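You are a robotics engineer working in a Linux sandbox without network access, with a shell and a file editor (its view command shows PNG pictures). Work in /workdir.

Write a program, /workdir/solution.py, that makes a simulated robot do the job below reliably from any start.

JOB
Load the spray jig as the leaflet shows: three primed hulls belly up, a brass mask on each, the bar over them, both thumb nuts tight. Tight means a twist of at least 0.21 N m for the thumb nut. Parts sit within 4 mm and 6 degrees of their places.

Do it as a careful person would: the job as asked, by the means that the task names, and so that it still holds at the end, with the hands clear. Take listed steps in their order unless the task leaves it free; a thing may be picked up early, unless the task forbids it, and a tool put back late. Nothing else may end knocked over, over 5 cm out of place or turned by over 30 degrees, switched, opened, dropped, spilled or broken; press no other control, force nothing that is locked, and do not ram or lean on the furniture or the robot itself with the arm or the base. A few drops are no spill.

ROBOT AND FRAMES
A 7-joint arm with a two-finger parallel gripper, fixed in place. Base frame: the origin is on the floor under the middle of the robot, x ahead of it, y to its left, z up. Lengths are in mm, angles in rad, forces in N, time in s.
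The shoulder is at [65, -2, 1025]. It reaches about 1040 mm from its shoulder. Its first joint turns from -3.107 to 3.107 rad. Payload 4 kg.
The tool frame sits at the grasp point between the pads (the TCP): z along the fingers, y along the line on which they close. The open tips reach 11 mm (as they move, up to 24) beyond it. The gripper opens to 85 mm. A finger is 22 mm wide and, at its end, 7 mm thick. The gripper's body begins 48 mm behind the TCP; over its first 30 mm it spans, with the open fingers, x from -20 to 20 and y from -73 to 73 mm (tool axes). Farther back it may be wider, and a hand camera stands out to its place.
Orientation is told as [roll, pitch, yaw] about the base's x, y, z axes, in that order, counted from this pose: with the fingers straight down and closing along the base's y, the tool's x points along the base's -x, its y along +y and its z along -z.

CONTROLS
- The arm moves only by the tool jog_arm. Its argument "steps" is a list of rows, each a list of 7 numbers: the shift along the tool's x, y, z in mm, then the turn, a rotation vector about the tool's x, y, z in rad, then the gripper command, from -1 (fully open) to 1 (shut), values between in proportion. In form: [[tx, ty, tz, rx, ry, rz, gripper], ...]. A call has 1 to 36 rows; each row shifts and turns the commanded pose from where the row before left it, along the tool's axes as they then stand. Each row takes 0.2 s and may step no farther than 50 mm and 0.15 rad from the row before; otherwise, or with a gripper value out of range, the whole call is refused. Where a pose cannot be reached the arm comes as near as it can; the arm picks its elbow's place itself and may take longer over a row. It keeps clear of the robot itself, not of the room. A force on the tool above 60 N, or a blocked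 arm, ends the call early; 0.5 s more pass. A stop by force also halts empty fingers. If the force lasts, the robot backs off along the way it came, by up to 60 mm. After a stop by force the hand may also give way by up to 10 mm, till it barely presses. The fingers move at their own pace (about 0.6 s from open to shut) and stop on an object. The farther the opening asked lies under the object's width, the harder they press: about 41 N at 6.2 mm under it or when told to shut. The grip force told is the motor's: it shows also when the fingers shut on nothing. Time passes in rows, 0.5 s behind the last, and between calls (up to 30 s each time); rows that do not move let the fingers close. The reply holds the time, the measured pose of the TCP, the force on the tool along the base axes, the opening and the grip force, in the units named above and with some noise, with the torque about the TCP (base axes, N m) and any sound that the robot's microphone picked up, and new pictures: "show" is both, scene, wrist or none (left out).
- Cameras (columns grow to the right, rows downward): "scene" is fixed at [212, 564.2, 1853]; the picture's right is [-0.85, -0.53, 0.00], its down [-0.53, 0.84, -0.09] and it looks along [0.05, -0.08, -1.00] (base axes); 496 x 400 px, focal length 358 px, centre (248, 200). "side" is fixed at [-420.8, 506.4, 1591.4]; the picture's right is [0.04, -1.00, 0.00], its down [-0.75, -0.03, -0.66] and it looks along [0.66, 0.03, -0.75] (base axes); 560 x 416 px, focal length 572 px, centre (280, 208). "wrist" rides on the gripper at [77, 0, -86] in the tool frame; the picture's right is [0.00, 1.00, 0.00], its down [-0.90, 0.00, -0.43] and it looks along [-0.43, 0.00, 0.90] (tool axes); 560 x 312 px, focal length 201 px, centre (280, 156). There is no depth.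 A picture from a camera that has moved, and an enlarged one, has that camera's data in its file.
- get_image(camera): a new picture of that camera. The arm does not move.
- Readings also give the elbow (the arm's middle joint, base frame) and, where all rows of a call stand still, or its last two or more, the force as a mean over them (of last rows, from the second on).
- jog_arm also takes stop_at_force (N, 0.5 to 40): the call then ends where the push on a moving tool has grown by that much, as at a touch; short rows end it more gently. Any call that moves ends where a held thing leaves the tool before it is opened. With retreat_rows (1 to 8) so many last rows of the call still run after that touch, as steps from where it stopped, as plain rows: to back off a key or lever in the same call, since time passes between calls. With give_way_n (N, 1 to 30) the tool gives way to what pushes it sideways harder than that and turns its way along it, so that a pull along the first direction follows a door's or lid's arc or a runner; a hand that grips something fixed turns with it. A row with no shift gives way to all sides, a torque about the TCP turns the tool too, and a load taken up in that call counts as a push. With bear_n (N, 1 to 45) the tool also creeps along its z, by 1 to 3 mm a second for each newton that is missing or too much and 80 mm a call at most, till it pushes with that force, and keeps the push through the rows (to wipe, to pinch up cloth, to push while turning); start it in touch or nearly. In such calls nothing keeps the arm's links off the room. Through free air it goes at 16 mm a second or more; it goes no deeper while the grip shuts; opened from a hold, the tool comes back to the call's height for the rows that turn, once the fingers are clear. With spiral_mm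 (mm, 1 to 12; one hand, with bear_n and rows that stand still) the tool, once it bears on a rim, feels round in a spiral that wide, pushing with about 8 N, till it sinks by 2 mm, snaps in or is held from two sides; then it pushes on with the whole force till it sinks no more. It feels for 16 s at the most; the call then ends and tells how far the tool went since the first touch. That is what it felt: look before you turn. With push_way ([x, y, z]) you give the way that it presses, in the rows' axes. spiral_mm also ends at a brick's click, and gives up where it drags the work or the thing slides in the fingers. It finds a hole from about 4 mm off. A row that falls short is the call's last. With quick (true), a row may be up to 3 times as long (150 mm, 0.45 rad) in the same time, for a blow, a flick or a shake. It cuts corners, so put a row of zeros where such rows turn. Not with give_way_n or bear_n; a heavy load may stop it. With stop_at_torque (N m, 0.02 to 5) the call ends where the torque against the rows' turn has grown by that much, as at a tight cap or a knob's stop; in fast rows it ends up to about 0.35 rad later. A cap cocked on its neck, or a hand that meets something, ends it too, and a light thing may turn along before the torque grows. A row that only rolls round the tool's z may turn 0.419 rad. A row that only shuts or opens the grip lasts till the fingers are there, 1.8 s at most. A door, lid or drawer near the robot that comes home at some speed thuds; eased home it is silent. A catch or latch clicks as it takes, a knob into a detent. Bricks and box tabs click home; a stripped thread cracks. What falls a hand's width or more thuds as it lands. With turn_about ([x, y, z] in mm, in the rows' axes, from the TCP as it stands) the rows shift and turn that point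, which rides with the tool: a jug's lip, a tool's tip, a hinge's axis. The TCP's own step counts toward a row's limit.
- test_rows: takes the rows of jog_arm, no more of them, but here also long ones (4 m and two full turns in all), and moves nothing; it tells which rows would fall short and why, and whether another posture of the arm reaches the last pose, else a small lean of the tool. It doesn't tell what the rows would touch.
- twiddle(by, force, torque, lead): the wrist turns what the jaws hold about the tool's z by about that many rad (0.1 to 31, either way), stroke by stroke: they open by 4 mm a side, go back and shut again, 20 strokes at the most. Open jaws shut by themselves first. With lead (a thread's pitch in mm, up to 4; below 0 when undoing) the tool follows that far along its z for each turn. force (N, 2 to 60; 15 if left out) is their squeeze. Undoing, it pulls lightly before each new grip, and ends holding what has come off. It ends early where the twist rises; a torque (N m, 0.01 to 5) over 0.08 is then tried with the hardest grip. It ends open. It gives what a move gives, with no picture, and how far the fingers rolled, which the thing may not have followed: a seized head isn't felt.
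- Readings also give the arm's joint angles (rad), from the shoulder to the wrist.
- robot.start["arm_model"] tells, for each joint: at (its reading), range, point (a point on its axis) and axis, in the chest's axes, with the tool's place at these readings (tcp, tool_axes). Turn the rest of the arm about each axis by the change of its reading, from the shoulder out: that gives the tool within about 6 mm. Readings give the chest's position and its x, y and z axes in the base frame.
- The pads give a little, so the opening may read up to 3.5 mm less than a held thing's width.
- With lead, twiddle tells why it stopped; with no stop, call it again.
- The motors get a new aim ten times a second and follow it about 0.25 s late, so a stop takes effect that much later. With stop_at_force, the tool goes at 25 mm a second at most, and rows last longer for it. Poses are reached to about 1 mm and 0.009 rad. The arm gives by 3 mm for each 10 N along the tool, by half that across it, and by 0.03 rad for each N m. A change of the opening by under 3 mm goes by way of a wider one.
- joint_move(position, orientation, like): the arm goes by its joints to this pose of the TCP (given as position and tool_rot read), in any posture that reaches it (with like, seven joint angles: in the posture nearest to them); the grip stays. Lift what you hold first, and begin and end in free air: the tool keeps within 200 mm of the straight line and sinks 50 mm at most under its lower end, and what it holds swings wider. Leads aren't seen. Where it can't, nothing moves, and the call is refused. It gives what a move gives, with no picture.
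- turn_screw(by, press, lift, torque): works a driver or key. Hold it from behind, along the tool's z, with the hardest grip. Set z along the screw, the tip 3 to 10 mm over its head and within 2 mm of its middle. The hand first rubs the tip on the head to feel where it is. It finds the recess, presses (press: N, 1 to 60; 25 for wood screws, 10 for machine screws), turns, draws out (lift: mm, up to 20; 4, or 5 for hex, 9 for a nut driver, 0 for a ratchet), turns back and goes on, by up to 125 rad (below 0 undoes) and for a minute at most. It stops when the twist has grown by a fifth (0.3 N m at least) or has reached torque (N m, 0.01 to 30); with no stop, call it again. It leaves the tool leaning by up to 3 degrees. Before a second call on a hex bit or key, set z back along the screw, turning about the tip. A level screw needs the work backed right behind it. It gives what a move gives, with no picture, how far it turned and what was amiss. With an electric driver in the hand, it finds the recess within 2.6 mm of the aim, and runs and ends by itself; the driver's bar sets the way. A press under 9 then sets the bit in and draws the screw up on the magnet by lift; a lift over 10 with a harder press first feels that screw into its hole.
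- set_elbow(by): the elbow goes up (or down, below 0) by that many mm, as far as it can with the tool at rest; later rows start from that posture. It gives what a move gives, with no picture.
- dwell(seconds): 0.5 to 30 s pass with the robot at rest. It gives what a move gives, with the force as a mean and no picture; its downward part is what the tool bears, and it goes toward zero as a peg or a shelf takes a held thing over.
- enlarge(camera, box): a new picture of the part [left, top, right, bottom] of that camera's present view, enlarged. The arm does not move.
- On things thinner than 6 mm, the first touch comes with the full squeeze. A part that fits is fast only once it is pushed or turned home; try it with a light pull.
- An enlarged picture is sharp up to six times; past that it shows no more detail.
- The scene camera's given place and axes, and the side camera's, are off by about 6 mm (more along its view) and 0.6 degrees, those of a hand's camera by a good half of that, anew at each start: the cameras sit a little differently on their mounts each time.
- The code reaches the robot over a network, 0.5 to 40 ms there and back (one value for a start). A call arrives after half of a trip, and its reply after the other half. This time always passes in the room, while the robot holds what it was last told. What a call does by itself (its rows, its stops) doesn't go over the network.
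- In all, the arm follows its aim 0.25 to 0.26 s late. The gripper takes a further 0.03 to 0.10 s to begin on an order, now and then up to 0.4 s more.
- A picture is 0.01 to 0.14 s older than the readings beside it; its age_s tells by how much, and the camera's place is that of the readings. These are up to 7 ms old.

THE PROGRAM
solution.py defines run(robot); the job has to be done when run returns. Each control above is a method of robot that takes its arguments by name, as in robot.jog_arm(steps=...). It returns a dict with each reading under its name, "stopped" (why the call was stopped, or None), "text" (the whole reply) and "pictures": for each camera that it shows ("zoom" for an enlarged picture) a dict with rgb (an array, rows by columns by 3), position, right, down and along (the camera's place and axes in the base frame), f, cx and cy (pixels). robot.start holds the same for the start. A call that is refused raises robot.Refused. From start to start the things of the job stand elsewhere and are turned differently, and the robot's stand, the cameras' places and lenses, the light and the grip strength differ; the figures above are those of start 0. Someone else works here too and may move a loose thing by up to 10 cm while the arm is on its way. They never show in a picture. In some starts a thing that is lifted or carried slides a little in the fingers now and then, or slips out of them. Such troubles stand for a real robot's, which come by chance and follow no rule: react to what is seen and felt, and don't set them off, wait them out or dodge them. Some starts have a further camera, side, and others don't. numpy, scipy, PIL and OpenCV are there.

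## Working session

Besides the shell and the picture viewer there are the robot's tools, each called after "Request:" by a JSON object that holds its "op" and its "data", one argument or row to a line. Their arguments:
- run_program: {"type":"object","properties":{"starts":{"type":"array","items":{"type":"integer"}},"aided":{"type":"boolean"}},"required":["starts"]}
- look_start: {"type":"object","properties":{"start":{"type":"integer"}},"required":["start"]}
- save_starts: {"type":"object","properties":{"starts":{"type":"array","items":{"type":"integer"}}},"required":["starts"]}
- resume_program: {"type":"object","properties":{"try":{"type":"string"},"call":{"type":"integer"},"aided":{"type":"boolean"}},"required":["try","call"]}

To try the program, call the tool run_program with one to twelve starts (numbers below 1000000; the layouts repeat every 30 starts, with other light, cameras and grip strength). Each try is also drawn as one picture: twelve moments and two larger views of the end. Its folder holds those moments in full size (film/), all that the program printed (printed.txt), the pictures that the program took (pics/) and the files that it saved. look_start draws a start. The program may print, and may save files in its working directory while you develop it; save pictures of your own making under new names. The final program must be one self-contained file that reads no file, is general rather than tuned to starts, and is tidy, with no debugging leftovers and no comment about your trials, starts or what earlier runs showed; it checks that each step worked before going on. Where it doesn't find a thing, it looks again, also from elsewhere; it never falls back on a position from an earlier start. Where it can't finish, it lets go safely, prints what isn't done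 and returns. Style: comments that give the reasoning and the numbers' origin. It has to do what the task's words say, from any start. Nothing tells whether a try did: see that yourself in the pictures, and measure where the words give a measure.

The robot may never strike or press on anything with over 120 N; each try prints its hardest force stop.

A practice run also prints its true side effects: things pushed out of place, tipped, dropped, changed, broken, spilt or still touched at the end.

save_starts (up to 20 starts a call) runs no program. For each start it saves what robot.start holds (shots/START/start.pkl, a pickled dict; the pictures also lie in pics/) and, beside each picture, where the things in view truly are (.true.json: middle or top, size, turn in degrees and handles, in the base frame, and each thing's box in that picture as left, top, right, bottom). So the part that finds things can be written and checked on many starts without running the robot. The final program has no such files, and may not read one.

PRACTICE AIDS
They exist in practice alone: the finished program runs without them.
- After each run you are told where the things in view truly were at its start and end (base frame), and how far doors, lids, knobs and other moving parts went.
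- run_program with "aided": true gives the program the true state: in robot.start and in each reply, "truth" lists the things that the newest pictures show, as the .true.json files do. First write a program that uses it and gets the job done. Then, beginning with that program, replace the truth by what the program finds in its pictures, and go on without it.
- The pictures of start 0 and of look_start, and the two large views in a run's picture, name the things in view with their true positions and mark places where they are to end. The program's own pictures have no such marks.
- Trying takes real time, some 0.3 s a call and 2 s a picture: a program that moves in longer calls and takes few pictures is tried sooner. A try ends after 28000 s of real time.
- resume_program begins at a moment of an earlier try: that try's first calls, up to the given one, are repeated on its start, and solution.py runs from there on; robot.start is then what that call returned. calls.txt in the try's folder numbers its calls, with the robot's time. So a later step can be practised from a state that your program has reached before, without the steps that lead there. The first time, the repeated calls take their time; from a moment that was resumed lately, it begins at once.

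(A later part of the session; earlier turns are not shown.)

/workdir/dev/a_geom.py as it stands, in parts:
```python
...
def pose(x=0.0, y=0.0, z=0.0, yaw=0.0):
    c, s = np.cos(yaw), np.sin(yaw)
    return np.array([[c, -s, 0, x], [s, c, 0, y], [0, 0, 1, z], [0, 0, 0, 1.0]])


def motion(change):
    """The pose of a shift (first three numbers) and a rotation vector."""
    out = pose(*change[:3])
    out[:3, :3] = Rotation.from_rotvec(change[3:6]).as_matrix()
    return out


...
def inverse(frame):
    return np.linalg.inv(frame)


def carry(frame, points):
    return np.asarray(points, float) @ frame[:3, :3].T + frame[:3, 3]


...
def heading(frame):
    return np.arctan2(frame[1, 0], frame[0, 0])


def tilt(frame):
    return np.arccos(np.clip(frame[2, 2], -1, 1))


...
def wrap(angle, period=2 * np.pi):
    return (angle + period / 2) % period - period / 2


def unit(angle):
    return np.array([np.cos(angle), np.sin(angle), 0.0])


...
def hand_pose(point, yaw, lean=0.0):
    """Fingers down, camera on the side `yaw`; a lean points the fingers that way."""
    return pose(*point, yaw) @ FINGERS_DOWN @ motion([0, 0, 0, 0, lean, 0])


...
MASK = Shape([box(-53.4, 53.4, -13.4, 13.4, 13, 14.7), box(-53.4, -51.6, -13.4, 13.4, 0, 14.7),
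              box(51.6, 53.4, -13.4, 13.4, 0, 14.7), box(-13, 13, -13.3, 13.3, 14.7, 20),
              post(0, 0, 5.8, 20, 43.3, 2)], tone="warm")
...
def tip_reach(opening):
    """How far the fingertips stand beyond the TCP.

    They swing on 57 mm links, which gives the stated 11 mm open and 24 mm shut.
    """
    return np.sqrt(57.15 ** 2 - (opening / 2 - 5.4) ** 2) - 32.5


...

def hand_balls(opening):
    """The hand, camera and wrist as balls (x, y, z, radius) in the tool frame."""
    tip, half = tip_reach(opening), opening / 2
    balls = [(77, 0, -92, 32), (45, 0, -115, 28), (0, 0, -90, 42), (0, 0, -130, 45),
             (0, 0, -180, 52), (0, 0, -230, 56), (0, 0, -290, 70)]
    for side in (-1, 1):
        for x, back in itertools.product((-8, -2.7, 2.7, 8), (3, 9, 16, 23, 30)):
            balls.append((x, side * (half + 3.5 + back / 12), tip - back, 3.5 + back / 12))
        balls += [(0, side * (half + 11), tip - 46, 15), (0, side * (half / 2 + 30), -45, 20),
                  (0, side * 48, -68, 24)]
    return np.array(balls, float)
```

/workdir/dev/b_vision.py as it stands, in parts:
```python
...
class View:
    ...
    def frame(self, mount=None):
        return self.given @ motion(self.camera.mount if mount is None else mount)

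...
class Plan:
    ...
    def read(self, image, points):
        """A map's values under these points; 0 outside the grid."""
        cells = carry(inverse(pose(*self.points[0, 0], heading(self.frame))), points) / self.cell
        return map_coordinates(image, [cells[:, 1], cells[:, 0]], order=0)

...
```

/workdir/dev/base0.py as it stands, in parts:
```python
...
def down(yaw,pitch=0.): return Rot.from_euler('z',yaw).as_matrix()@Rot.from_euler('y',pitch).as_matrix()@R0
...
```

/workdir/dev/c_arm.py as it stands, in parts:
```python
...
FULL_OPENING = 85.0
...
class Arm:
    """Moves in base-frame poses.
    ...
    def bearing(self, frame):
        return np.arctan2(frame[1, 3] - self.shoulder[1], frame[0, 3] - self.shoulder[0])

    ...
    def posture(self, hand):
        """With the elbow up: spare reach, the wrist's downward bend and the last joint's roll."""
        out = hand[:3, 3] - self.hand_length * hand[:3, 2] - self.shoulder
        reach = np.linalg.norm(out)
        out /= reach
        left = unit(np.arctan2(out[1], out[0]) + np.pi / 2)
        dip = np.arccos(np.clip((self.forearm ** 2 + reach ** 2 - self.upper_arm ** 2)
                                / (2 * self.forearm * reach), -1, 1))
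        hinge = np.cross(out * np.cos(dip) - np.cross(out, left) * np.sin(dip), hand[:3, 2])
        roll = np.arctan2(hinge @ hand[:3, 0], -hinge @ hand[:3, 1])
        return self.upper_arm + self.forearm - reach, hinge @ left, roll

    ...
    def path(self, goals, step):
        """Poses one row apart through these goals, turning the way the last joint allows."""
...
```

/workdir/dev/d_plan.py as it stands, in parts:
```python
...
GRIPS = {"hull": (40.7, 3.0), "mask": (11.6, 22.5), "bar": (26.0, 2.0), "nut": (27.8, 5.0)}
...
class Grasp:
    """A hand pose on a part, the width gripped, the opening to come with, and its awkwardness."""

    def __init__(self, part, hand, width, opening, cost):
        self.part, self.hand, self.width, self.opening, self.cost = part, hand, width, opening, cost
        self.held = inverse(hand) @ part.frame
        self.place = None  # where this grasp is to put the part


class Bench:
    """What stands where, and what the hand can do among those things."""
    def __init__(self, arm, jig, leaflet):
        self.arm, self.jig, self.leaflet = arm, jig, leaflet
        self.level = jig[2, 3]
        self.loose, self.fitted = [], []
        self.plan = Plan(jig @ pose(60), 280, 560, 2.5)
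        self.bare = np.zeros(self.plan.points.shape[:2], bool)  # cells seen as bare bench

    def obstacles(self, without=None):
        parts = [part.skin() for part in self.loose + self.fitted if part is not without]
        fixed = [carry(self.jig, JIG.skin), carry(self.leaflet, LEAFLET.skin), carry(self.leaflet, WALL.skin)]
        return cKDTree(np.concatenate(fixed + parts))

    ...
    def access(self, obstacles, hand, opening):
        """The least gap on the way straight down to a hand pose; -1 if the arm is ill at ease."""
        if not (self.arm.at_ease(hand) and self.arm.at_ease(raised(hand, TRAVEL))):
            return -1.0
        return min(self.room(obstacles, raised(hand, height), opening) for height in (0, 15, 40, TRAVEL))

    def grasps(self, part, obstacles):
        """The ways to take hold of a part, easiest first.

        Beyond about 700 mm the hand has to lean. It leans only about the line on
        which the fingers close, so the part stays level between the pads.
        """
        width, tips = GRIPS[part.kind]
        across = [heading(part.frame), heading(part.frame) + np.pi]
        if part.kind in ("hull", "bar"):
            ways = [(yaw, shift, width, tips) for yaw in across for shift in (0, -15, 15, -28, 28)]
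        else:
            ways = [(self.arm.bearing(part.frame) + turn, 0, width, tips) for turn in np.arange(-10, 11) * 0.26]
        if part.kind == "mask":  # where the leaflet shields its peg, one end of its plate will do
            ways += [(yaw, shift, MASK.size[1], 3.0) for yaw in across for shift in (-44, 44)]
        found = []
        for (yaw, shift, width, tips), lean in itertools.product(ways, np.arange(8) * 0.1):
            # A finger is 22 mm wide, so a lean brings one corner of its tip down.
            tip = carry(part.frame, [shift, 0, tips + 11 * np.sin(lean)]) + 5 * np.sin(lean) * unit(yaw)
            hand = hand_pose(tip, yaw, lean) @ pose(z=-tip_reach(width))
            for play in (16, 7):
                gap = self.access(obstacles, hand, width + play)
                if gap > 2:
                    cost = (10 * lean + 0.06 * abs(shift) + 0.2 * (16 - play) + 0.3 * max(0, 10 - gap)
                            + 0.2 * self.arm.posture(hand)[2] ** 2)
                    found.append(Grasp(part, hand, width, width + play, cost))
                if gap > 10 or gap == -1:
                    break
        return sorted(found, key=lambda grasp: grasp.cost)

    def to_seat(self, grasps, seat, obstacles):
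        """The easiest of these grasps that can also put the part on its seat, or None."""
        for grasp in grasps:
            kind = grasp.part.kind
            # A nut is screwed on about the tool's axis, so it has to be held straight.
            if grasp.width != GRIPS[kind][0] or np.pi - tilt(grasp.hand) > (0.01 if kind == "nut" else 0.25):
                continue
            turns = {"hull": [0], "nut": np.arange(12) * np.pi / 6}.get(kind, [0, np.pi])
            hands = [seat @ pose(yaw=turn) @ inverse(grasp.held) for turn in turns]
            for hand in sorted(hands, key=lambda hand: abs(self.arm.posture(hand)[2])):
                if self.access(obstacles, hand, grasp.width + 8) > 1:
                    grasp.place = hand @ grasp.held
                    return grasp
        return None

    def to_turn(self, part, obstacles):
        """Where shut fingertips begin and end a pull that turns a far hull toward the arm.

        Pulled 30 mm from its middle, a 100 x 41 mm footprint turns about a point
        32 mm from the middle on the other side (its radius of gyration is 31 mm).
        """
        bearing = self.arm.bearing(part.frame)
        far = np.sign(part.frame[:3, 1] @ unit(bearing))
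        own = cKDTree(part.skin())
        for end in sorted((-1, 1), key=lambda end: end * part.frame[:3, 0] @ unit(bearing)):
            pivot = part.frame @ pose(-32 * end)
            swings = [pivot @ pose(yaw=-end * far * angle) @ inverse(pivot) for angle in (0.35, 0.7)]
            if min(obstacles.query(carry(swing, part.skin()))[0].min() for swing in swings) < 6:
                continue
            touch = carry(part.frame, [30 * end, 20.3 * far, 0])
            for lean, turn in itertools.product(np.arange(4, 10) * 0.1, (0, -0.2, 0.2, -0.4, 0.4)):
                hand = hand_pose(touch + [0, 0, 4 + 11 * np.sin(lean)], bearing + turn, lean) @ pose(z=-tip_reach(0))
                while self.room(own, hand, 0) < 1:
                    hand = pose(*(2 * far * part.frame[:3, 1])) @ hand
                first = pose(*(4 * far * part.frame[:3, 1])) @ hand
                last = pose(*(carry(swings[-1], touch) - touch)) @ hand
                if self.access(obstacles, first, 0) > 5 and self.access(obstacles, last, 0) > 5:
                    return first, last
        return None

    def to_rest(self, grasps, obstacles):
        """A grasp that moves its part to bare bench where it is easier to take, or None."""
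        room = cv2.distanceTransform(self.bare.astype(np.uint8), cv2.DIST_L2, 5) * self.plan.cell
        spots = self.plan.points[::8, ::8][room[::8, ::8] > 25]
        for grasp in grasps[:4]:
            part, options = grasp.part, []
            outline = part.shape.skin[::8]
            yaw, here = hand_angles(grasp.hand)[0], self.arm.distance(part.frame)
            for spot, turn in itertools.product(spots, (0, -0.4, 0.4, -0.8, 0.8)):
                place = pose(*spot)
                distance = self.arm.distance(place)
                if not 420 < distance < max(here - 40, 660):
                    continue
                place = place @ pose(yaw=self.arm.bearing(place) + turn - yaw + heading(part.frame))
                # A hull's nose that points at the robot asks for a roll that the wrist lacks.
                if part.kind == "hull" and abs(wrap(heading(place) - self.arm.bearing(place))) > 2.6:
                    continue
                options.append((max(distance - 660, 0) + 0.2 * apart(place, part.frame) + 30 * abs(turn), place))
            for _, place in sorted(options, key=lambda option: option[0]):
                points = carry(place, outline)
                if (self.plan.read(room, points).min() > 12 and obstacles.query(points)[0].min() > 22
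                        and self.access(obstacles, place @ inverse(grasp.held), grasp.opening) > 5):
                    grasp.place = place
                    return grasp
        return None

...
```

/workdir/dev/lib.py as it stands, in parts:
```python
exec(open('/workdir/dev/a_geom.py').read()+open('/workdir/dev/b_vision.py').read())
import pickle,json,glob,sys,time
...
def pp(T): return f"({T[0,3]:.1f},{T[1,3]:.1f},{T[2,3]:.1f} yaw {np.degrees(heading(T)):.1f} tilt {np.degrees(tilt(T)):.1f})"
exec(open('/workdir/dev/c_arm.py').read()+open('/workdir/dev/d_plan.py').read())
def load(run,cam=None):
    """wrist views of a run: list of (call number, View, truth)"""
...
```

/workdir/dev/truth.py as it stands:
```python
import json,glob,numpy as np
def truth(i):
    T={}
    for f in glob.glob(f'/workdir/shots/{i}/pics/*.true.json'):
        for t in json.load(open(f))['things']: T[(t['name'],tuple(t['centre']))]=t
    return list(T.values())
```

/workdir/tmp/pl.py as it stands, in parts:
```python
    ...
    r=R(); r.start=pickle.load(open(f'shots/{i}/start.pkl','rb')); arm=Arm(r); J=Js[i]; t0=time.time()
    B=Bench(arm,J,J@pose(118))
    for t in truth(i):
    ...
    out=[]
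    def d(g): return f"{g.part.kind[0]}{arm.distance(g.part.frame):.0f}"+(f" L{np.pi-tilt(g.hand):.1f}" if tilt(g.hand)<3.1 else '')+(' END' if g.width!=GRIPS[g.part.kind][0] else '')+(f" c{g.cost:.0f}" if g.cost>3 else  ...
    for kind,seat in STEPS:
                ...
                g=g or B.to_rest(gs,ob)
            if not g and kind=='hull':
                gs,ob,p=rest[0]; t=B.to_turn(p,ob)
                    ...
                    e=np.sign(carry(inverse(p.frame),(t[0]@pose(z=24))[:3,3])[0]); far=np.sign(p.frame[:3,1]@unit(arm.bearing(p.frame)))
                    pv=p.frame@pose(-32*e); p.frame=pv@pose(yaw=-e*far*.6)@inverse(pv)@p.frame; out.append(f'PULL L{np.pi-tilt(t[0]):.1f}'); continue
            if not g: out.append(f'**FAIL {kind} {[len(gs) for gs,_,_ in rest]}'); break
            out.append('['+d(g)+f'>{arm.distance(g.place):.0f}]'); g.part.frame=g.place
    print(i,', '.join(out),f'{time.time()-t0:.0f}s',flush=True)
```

View /workdir/tmp/a.png

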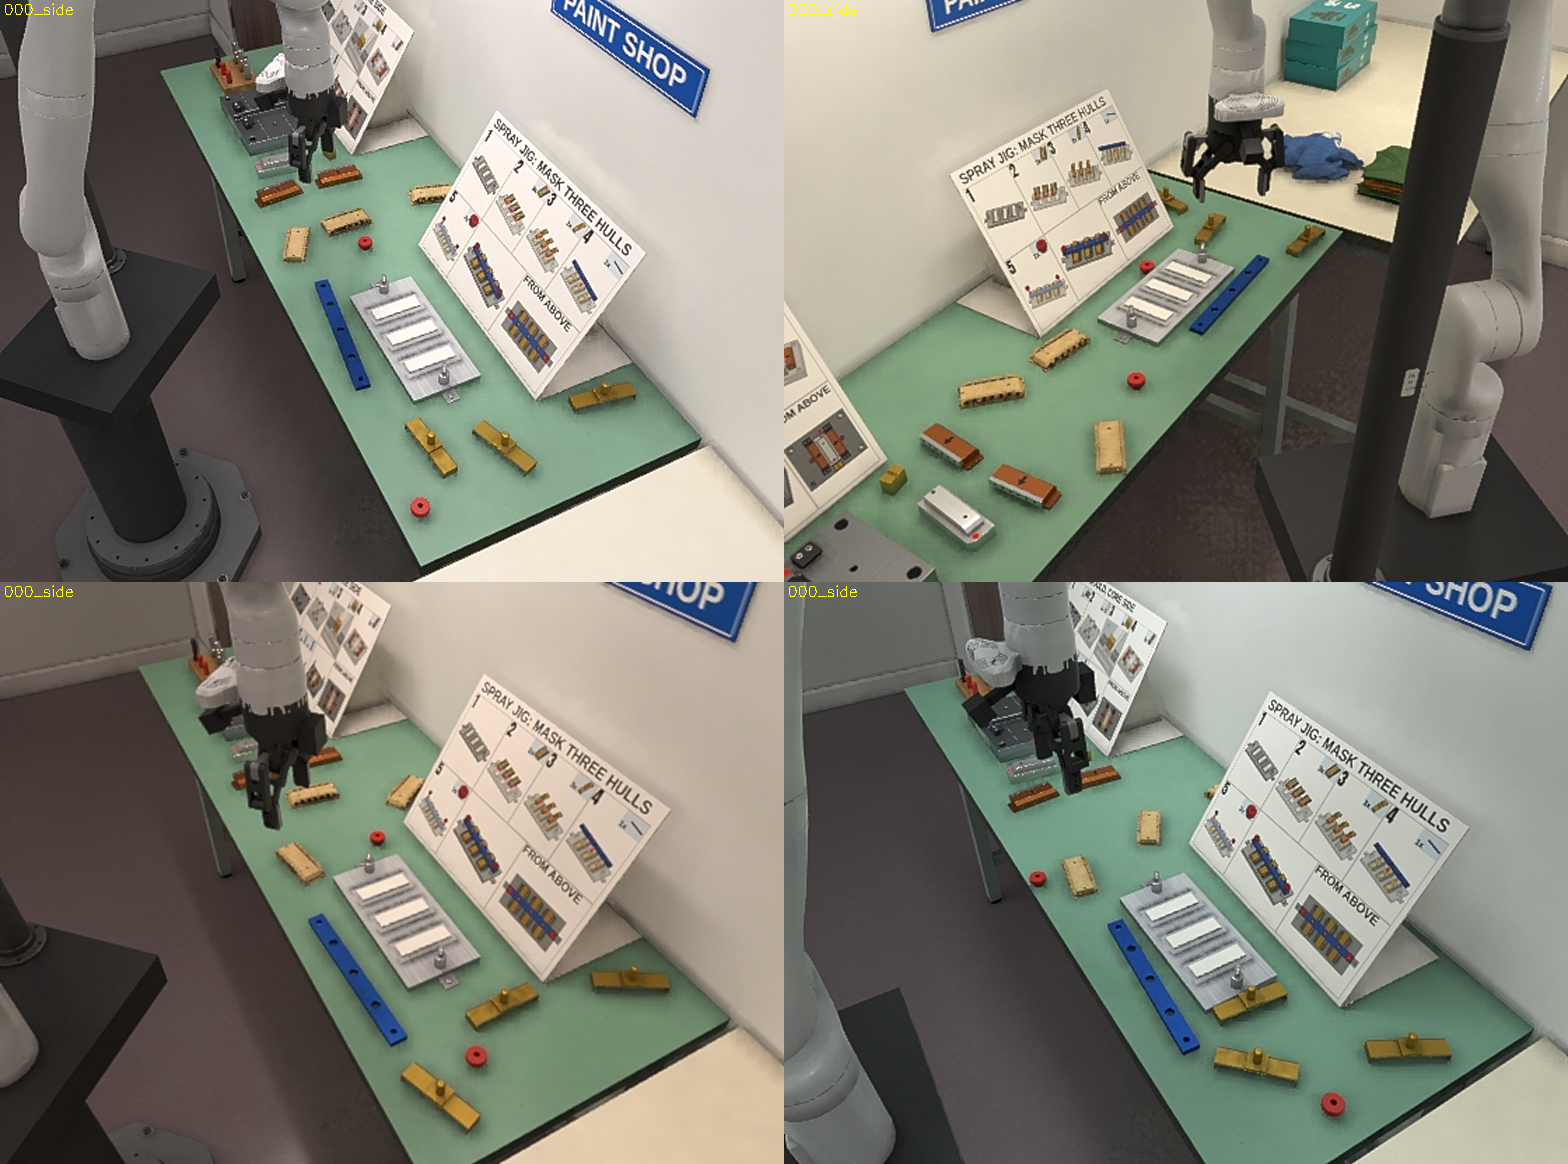

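```bash
cd /workdir && python3 - <<'E'
p='/workdir/dev/a_geom.py'; s=open(p).read()
old=s[s.index('def hand_balls'):]
new='''def hand_balls(opening):
    """The hand, its camera and the wrist as balls (x, y, z, radius) in the tool frame."""
    tip, half = tip_reach(opening), opening / 2
    balls = [(77, 0, -95, 30), (45, 0, -115, 28), (0, 0, -90, 42), (0, 0, -130, 45),
             (0, 0, -180, 52), (0, 0, -230, 56), (0, 0, -290, 70)]
    for side in (-1, 1):
        for x, back in itertools.product((-8, -2.7, 2.7, 8), (3, 9, 16, 23, 30)):
            balls.append((x, side * (half + 3.5 + back / 12), tip - back, 3.5 + back / 12))
        # The knuckles span 73 mm a side when open, and draw in as the fingers shut.
        balls += [(0, side * (half + 11), tip - 46, 15), (0, side * (half / 2 + 30), -45, 20),
                  (0, side * (44 + half / 5), -70, 22), (45, side * 25, -170, 26)]
    return np.array(balls, float)


'''
s=s.replace(old,new); open(p,'w').write(s)
p='/workdir/tmp/pl.py'; s=open(p).read()
s=s.replace("    B=Bench(arm,J,J@pose(118))","""    lf=[t for t in truth(i) if 'leaflet' in t['name']]; J=pose(*J[:3,3],round(heading(J)/(np.pi/4))*np.pi/4)
    if lf: J=pose(*lf[0]['centre'][:2],740,heading(J))@pose(-214.5)
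    B=Bench(arm,J,J@pose(118))""")
open(p,'w').write(s)
E
(timeout 200 python3 tmp/pl.py 2 14 6 8 > tmp/p1.txt 2>&1 &  timeout 200 python3 tmp/pl.py 22 24 20 25 28 > tmp/p2.txt 2>&1; wait); cat tmp/p1.txt tmp/p2.txt
cat > tmp/f.py <<'E'
import sys; sys.path.insert(0,'dev')
from lib import *
from truth import truth
Js=pickle.load(open('tmp/jigs.pkl','rb'))
class R: pass
for i,k in ((2,'mask'),(24,'mask')):
    r=R(); r.start=pickle.load(open(f'shots/{i}/start.pkl','rb')); arm=Arm(r); J=Js[i]
    lf=[t for t in truth(i) if 'leaflet' in t['name']]; J=pose(*lf[0]['centre'][:2],740,np.pi/4)@pose(-214.5)
    B=Bench(arm,J,J@pose(118)); ob=B.obstacles()
    T=max([pose(*t['centre'][:2],740,np.radians(t['yaw'])) for t in truth(i) if t['name'].endswith(k)],key=arm.distance); print(pp(inverse(J)@T))
    yaw=heading(J)+wrap(heading(T)-heading(J),np.pi)
    for lean in (.3,.4,.5,.6,.7,.8):
        tip=T[:3,3]+[0,0,3+11*np.sin(lean)]+(-44+5*np.sin(lean))*unit(yaw); hand=hand_pose(tip,yaw,lean)@pose(z=-tip_reach(27))
        b=hand_balls(34); g=ob.query(carry(hand,b[:,:3]))[0]-b[:,3]
        print(lean,np.round(arm.posture(hand),2),g.min().round(1),b[g.argmin()].round())
E
python3 tmp/f.py
```

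```text
2 m711 L0.1, **FAIL mask [0] 6s
14 PULL L0.6, PULL L0.5, **FAIL hull [0], b421 c4 13s
6 [h844 L0.4 c5>659], [m779 L0.3 c3>654], b465 c4 13s
8 h772 L0.2 c4, m730 L0.1 11s
22 m713 L0.1, [m856 L0.5 c5>666], b508 c5 11s
24 [h801 L0.4 c6>657], [m867 L0.6 c8>655] 9s
20  13s
25 [h807 L0.3 c4>652] 9s
28 [h516>519], [h792 L0.3 c4>659] 12s
(217.3,-253.1,0.0 yaw -10.0 tilt 0.0)
0.3 [7.56 0.92 0.54] -16.4 [  0. -38. -45.  20.]
0.4 [34.89  0.77  0.64] -13.0 [  0. -38. -45.  20.]
0.5 [60.74  0.61  0.79] -10.0 [  0. -28. -23.  15.]
0.6 [84.67  0.44  1.02] -10.1 [  0. -28. -23.  15.]
0.7 [106.22   0.27   1.35] -11.7 [  0. -28. -23.  15.]
0.8 [1.249e+02 1.000e-01 1.780e+00] -10.7 [  0. -28. -23.  15.]
(227.2,-270.1,0.0 yaw -30.0 tilt 0.0)
0.3 [ 6.19  0.92 -0.22] -14.6 [  0. -38. -45.  20.]
0.4 [36.84  0.75 -0.27] -18.1 [  0. -47. -70.  22.]
0.5 [66.13  0.57 -0.35] -19.0 [  0. -47. -70.  22.]
0.6 [93.59  0.37 -0.51] -17.2 [  0. -47. -70.  22.]
0.7 [118.68   0.17  -0.91] -14.9 [  0. -47. -70.  22.]
0.8 [ 1.4083e+02 -3.0000e-02 -1.9000e+00] -13.7 [  0. -47. -70.  22.]
```

```bash
cd /workdir && python3 - <<'E'
p='/workdir/dev/c_arm.py'; s=open(p).read()
s=s.replace('''        """With the elbow up: spare reach, the wrist's downward bend and the last joint's roll."""''','''        """With the elbow up: spare reach, the wrist's bend and the last joint's roll.

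        A bend to the side counts half, and an upward one is negative.
        """''')
s=s.replace('''        return self.upper_arm + self.forearm - reach, hinge @ left, roll''','''        bend = hinge @ left + 0.5 * np.linalg.norm(np.cross(hinge, left))
        return self.upper_arm + self.forearm - reach, bend, roll''')
open(p,'w').write(s)
p='/workdir/dev/d_plan.py'; s=open(p).read()
s=s.replace("np.arange(8) * 0.1):","np.arange(10) * 0.1):")
open(p,'w').write(s)
p='/workdir/tmp/pl.py'; s=open(p).read()
s=s.replace("out.append(f'PULL L{np.pi-tilt(t[0]):.1f}')","out.append(f'PULL L{np.pi-tilt(t[0]):.1f}'+pp(inverse(J)@p.frame))")
open(p,'w').write(s)
E
(timeout 200 python3 tmp/pl.py 2 14 1  > tmp/p1.txt 2>&1 &  timeout 200 python3 tmp/pl.py 15 19 7 > tmp/p2.txt 2>&1; wait); cat tmp/p1.txt tmp/p2.txt
```

```text
2 m711 L0.1, **FAIL mask [0] 9s
14 PULL L0.6(248.0,276.1,0.0 yaw -37.6 tilt 0.0), PULL L0.5(241.4,258.4,0.0 yaw -3.2 tilt 0.0), **FAIL hull [0], b421 c4 18s
1 PULL L0.6(151.9,344.0,0.0 yaw -132.4 tilt 0.0), [h863 L0.5 c5>657] 19s
15 PULL L0.6(131.0,337.4,0.0 yaw -21.6 tilt 0.0), [h845 L0.7 c7>658], [m882 L0.6 c6>658] 11s
19 [h738 L0.4 c4>644], PULL L0.7(188.1,248.3,0.0 yaw -4.6 tilt 0.0), [h871 L0.9 c14>663], b534 L0.2 c8 15s
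7 PULL L0.6(174.6,261.4,0.0 yaw 6.4 tilt 0.0), [h849 L0.5 c9>658] 26s
```

```bash
cd /workdir && cp dev/d_plan.py tmp/d_plan_pull.py && python3 - <<'E'
p='/workdir/dev/d_plan.py'; s=open(p).read()
old=s[s.index('    def grasps(self'):s.index('    def to_seat(')]
new='''    def grasps(self, part, obstacles, skew=0.0):
        """The ways to take hold of a part, easiest first.

        Beyond about 700 mm the hand has to lean. It leans only about the line on
        which the fingers close, so the part stays level between the pads. With a
        `skew` the fingers come down askew and turn the part as they close.
        """
        width, tips = GRIPS[part.kind]
        across = {heading(part.frame) + end + turn for end in (0, np.pi) for turn in (skew, -skew)}
        ways = []
        if part.kind in ("hull", "bar"):
            ways = [(yaw, shift, width, tips) for yaw in across for shift in (0, -12, 12, -22, 22)]
        elif not skew:
            ways = [(self.arm.bearing(part.frame) + turn, 0, width, tips) for turn in np.arange(-10, 11) * 0.26]
        if part.kind == "mask":  # where the leaflet shields its peg, one end of its plate will do
            ways += [(yaw, shift, MASK.size[1], 3.0) for yaw in across for shift in (-35, 35)]
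        found = []
        for (yaw, shift, width, tips), lean in itertools.product(ways, np.arange(10) * 0.1):
            # A finger is 22 mm wide, so a lean brings one corner of its tip down.
            tip = carry(part.frame, [shift, 0, tips + 11 * np.sin(lean)]) + 5 * np.sin(lean) * unit(yaw)
            hand = hand_pose(tip, yaw, lean) @ pose(z=-tip_reach(width))
            pivot = part.frame @ pose(shift)
            turned = pivot @ pose(yaw=wrap(yaw - heading(part.frame), np.pi) if skew else 0) @ pose(-shift)
            for play in (16, 7):
                # Leaning, a finger takes up to 31 mm along the part's side.
                opening = width / np.cos(skew) + 31 * np.tan(skew) + play
                gap = self.access(obstacles, hand, opening) if opening <= FULL_OPENING else 0
                if gap > 2 and (not skew or obstacles.query(carry(turned, part.shape.skin))[0].min() > 3):
                    cost = (10 * lean + 0.06 * abs(shift) + 0.2 * (16 - play) + 0.3 * max(0, 10 - gap)
                            + 0.2 * self.arm.posture(hand)[2] ** 2 + 15 * skew)
                    found.append(Grasp(part, hand, inverse(hand) @ turned, width, opening, cost, skew))
                if gap > 10 or gap == -1:
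                    break
        return sorted(found, key=lambda grasp: grasp.cost)

'''
s=s.replace(old,new)
s=s[:s.index('    def to_turn(')]+s[s.index('    def to_rest('):]
s=s.replace('''    def __init__(self, part, hand, width, opening, cost):
        self.part, self.hand, self.width, self.opening, self.cost = part, hand, width, opening, cost
        self.held = inverse(hand) @ part.frame
''','''    def __init__(self, part, hand, held, width, opening, cost, skew):
        self.part, self.hand, self.held, self.skew = part, hand, held, skew
        self.width, self.opening, self.cost = width, opening, cost
''')
s=s.replace("self.arm.bearing(place) + turn - yaw + heading(part.frame))","self.arm.bearing(place) + turn - yaw + heading(grasp.hand @ grasp.held))")
open(p,'w').write(s)
p='/workdir/tmp/pl.py'; s=open(p).read()
a=s.index("            if not g and kind=='hull'"); b=s.index("            if not g: out")
s=s[:a]+"""            if not g:
                gs,ob,p=rest[0]; g=B.to_rest(sorted([g for sk in (.15,.3,.45,.6) for g in B.grasps(p,ob,sk)],key=lambda g:g.cost),ob)
"""+s[b:]
s=s.replace("(' END' if","(f' S{g.skew}' if g.skew else '')+(' END' if")
open(p,'w').write(s)
E
(timeout 300 python3 tmp/pl.py 2 14 1 4 23 24 > tmp/p1.txt 2>&1 &  timeout 300 python3 tmp/pl.py 15 19 7 27 22 > tmp/p2.txt 2>&1; wait); cat tmp/p1.txt tmp/p2.txt
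```

```text
2 m711 L0.1, **FAIL mask [0] 10s
14 **FAIL hull [0], b421 c4 18s
1 [h873 L0.7 S0.15 c10>651] 14s
4 [h820 L0.6 S0.45 c13>660] 12s
23 h737 L0.1, [h836 L0.6 S0.15 c9>670] 13s
24 [h801 L0.4 c6>657], [m867 L0.6 c8>663] 9s
15 [h862 L0.9 S0.6 c20>658], [m882 L0.6 c6>658] 13s
19 [h738 L0.4 c4>644], [h885 L0.9 S0.45 c17>659], [b534 L0.5 c11>568] 15s
7 [h860 L0.8 S0.15 c11>658] 24s
27 [h823 L0.9 S0.45 c17>662] 13s
22 m713 L0.1, [m856 L0.5 c5>666], b508 L0.1 c5 13s
```

```bash
cd /workdir && cat > tmp/f.py <<'E'
import sys; sys.path.insert(0,'dev')
from lib import *
from truth import truth
Js=pickle.load(open('tmp/jigs.pkl','rb'))
class R: pass
for i,k in ((2,'mask'),):
    r=R(); r.start=pickle.load(open(f'shots/{i}/start.pkl','rb')); arm=Arm(r); J=Js[i]
    lf=[t for t in truth(i) if 'leaflet' in t['name']]; J=pose(*lf[0]['centre'][:2],740,np.pi/4)@pose(-214.5)
    B=Bench(arm,J,J@pose(118)); ob=B.obstacles()
    T=max([pose(*t['centre'][:2],740,np.radians(t['yaw'])) for t in truth(i) if t['name'].endswith(k)],key=arm.distance); print(pp(inverse(J)@T))
    ax=unit(heading(J)+wrap(heading(T)-heading(J),np.pi))
    for name,sh,tips,w in(('peg',0,22.5,11.6),('end',-45,3,27)):
      for side in (0,.15,.3):
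        res=[]
        for lean in np.arange(.2,1.1,.1):
          for dy in np.arange(-.6,1.2,.1):
            yaw=heading(J)+dy
            tip=T[:3,3]+[0,0,tips+11*np.sin(lean)]+sh*ax; hand=hand_pose(tip,yaw,lean)@motion([0,0,0,side,0,0])@pose(z=-tip_reach(w))
            b=hand_balls(w+7); g=ob.query(carry(hand,b[:,:3]))[0]-b[:,3]
            if arm.posture(hand)[0]>8: res.append((round(g.min(),1),round(lean,1),round(dy,1),np.round(arm.posture(hand),1).tolist(),b[g.argmin()].round().tolist()))
        print(name,side,[tuple(map(lambda x: float(x) if np.isscalar(x) else x,r)) for r in sorted(res)[::-1][:2]])
E
python3 tmp/f.py
```

```text
(217.3,-253.1,0.0 yaw -10.0 tilt 0.0)
peg 0 [(9.0, 1.0, 0.3, [18.9, 0.8, 1.7], [0.0, -35.0, -45.0, 20.0]), (7.7, 0.9, 0.3, [14.1, 0.9, 1.6], [0.0, -35.0, -45.0, 20.0])]
peg 0.15 [(7.4, 1.0, 0.1, [25.0, 0.8, 1.7], [0.0, -35.0, -45.0, 20.0]), (6.7, 0.9, 0.1, [16.9, 0.9, 1.5], [0.0, -35.0, -45.0, 20.0])]
peg 0.3 [(6.4, 0.9, -0.1, [22.0, 0.8, 1.4], [0.0, -35.0, -45.0, 20.0]), (6.2, 0.8, -0.1, [8.5, 0.9, 1.2], [0.0, -35.0, -45.0, 20.0])]
end 0 [(12.1, 1.0, 0.4, [21.9, 0.8, 1.8], [8.0, -21.0, 20.0, 4.0]), (11.7, 0.9, 0.4, [20.7, 0.9, 1.7], [8.0, -21.0, 20.0, 4.0])]
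end 0.15 [(12.2, 1.0, 0.2, [28.0, 0.8, 1.8], [0.0, -28.0, -23.0, 15.0]), (11.2, 0.9, 0.2, [23.3, 0.9, 1.6], [0.0, -28.0, -23.0, 15.0])]
end 0.3 [(11.0, 1.0, -0.0, [35.0, 0.8, 1.7], [0.0, -28.0, -23.0, 15.0]), (10.8, 0.9, -0.0, [27.6, 0.8, 1.6], [0.0, -28.0, -23.0, 15.0])]
```

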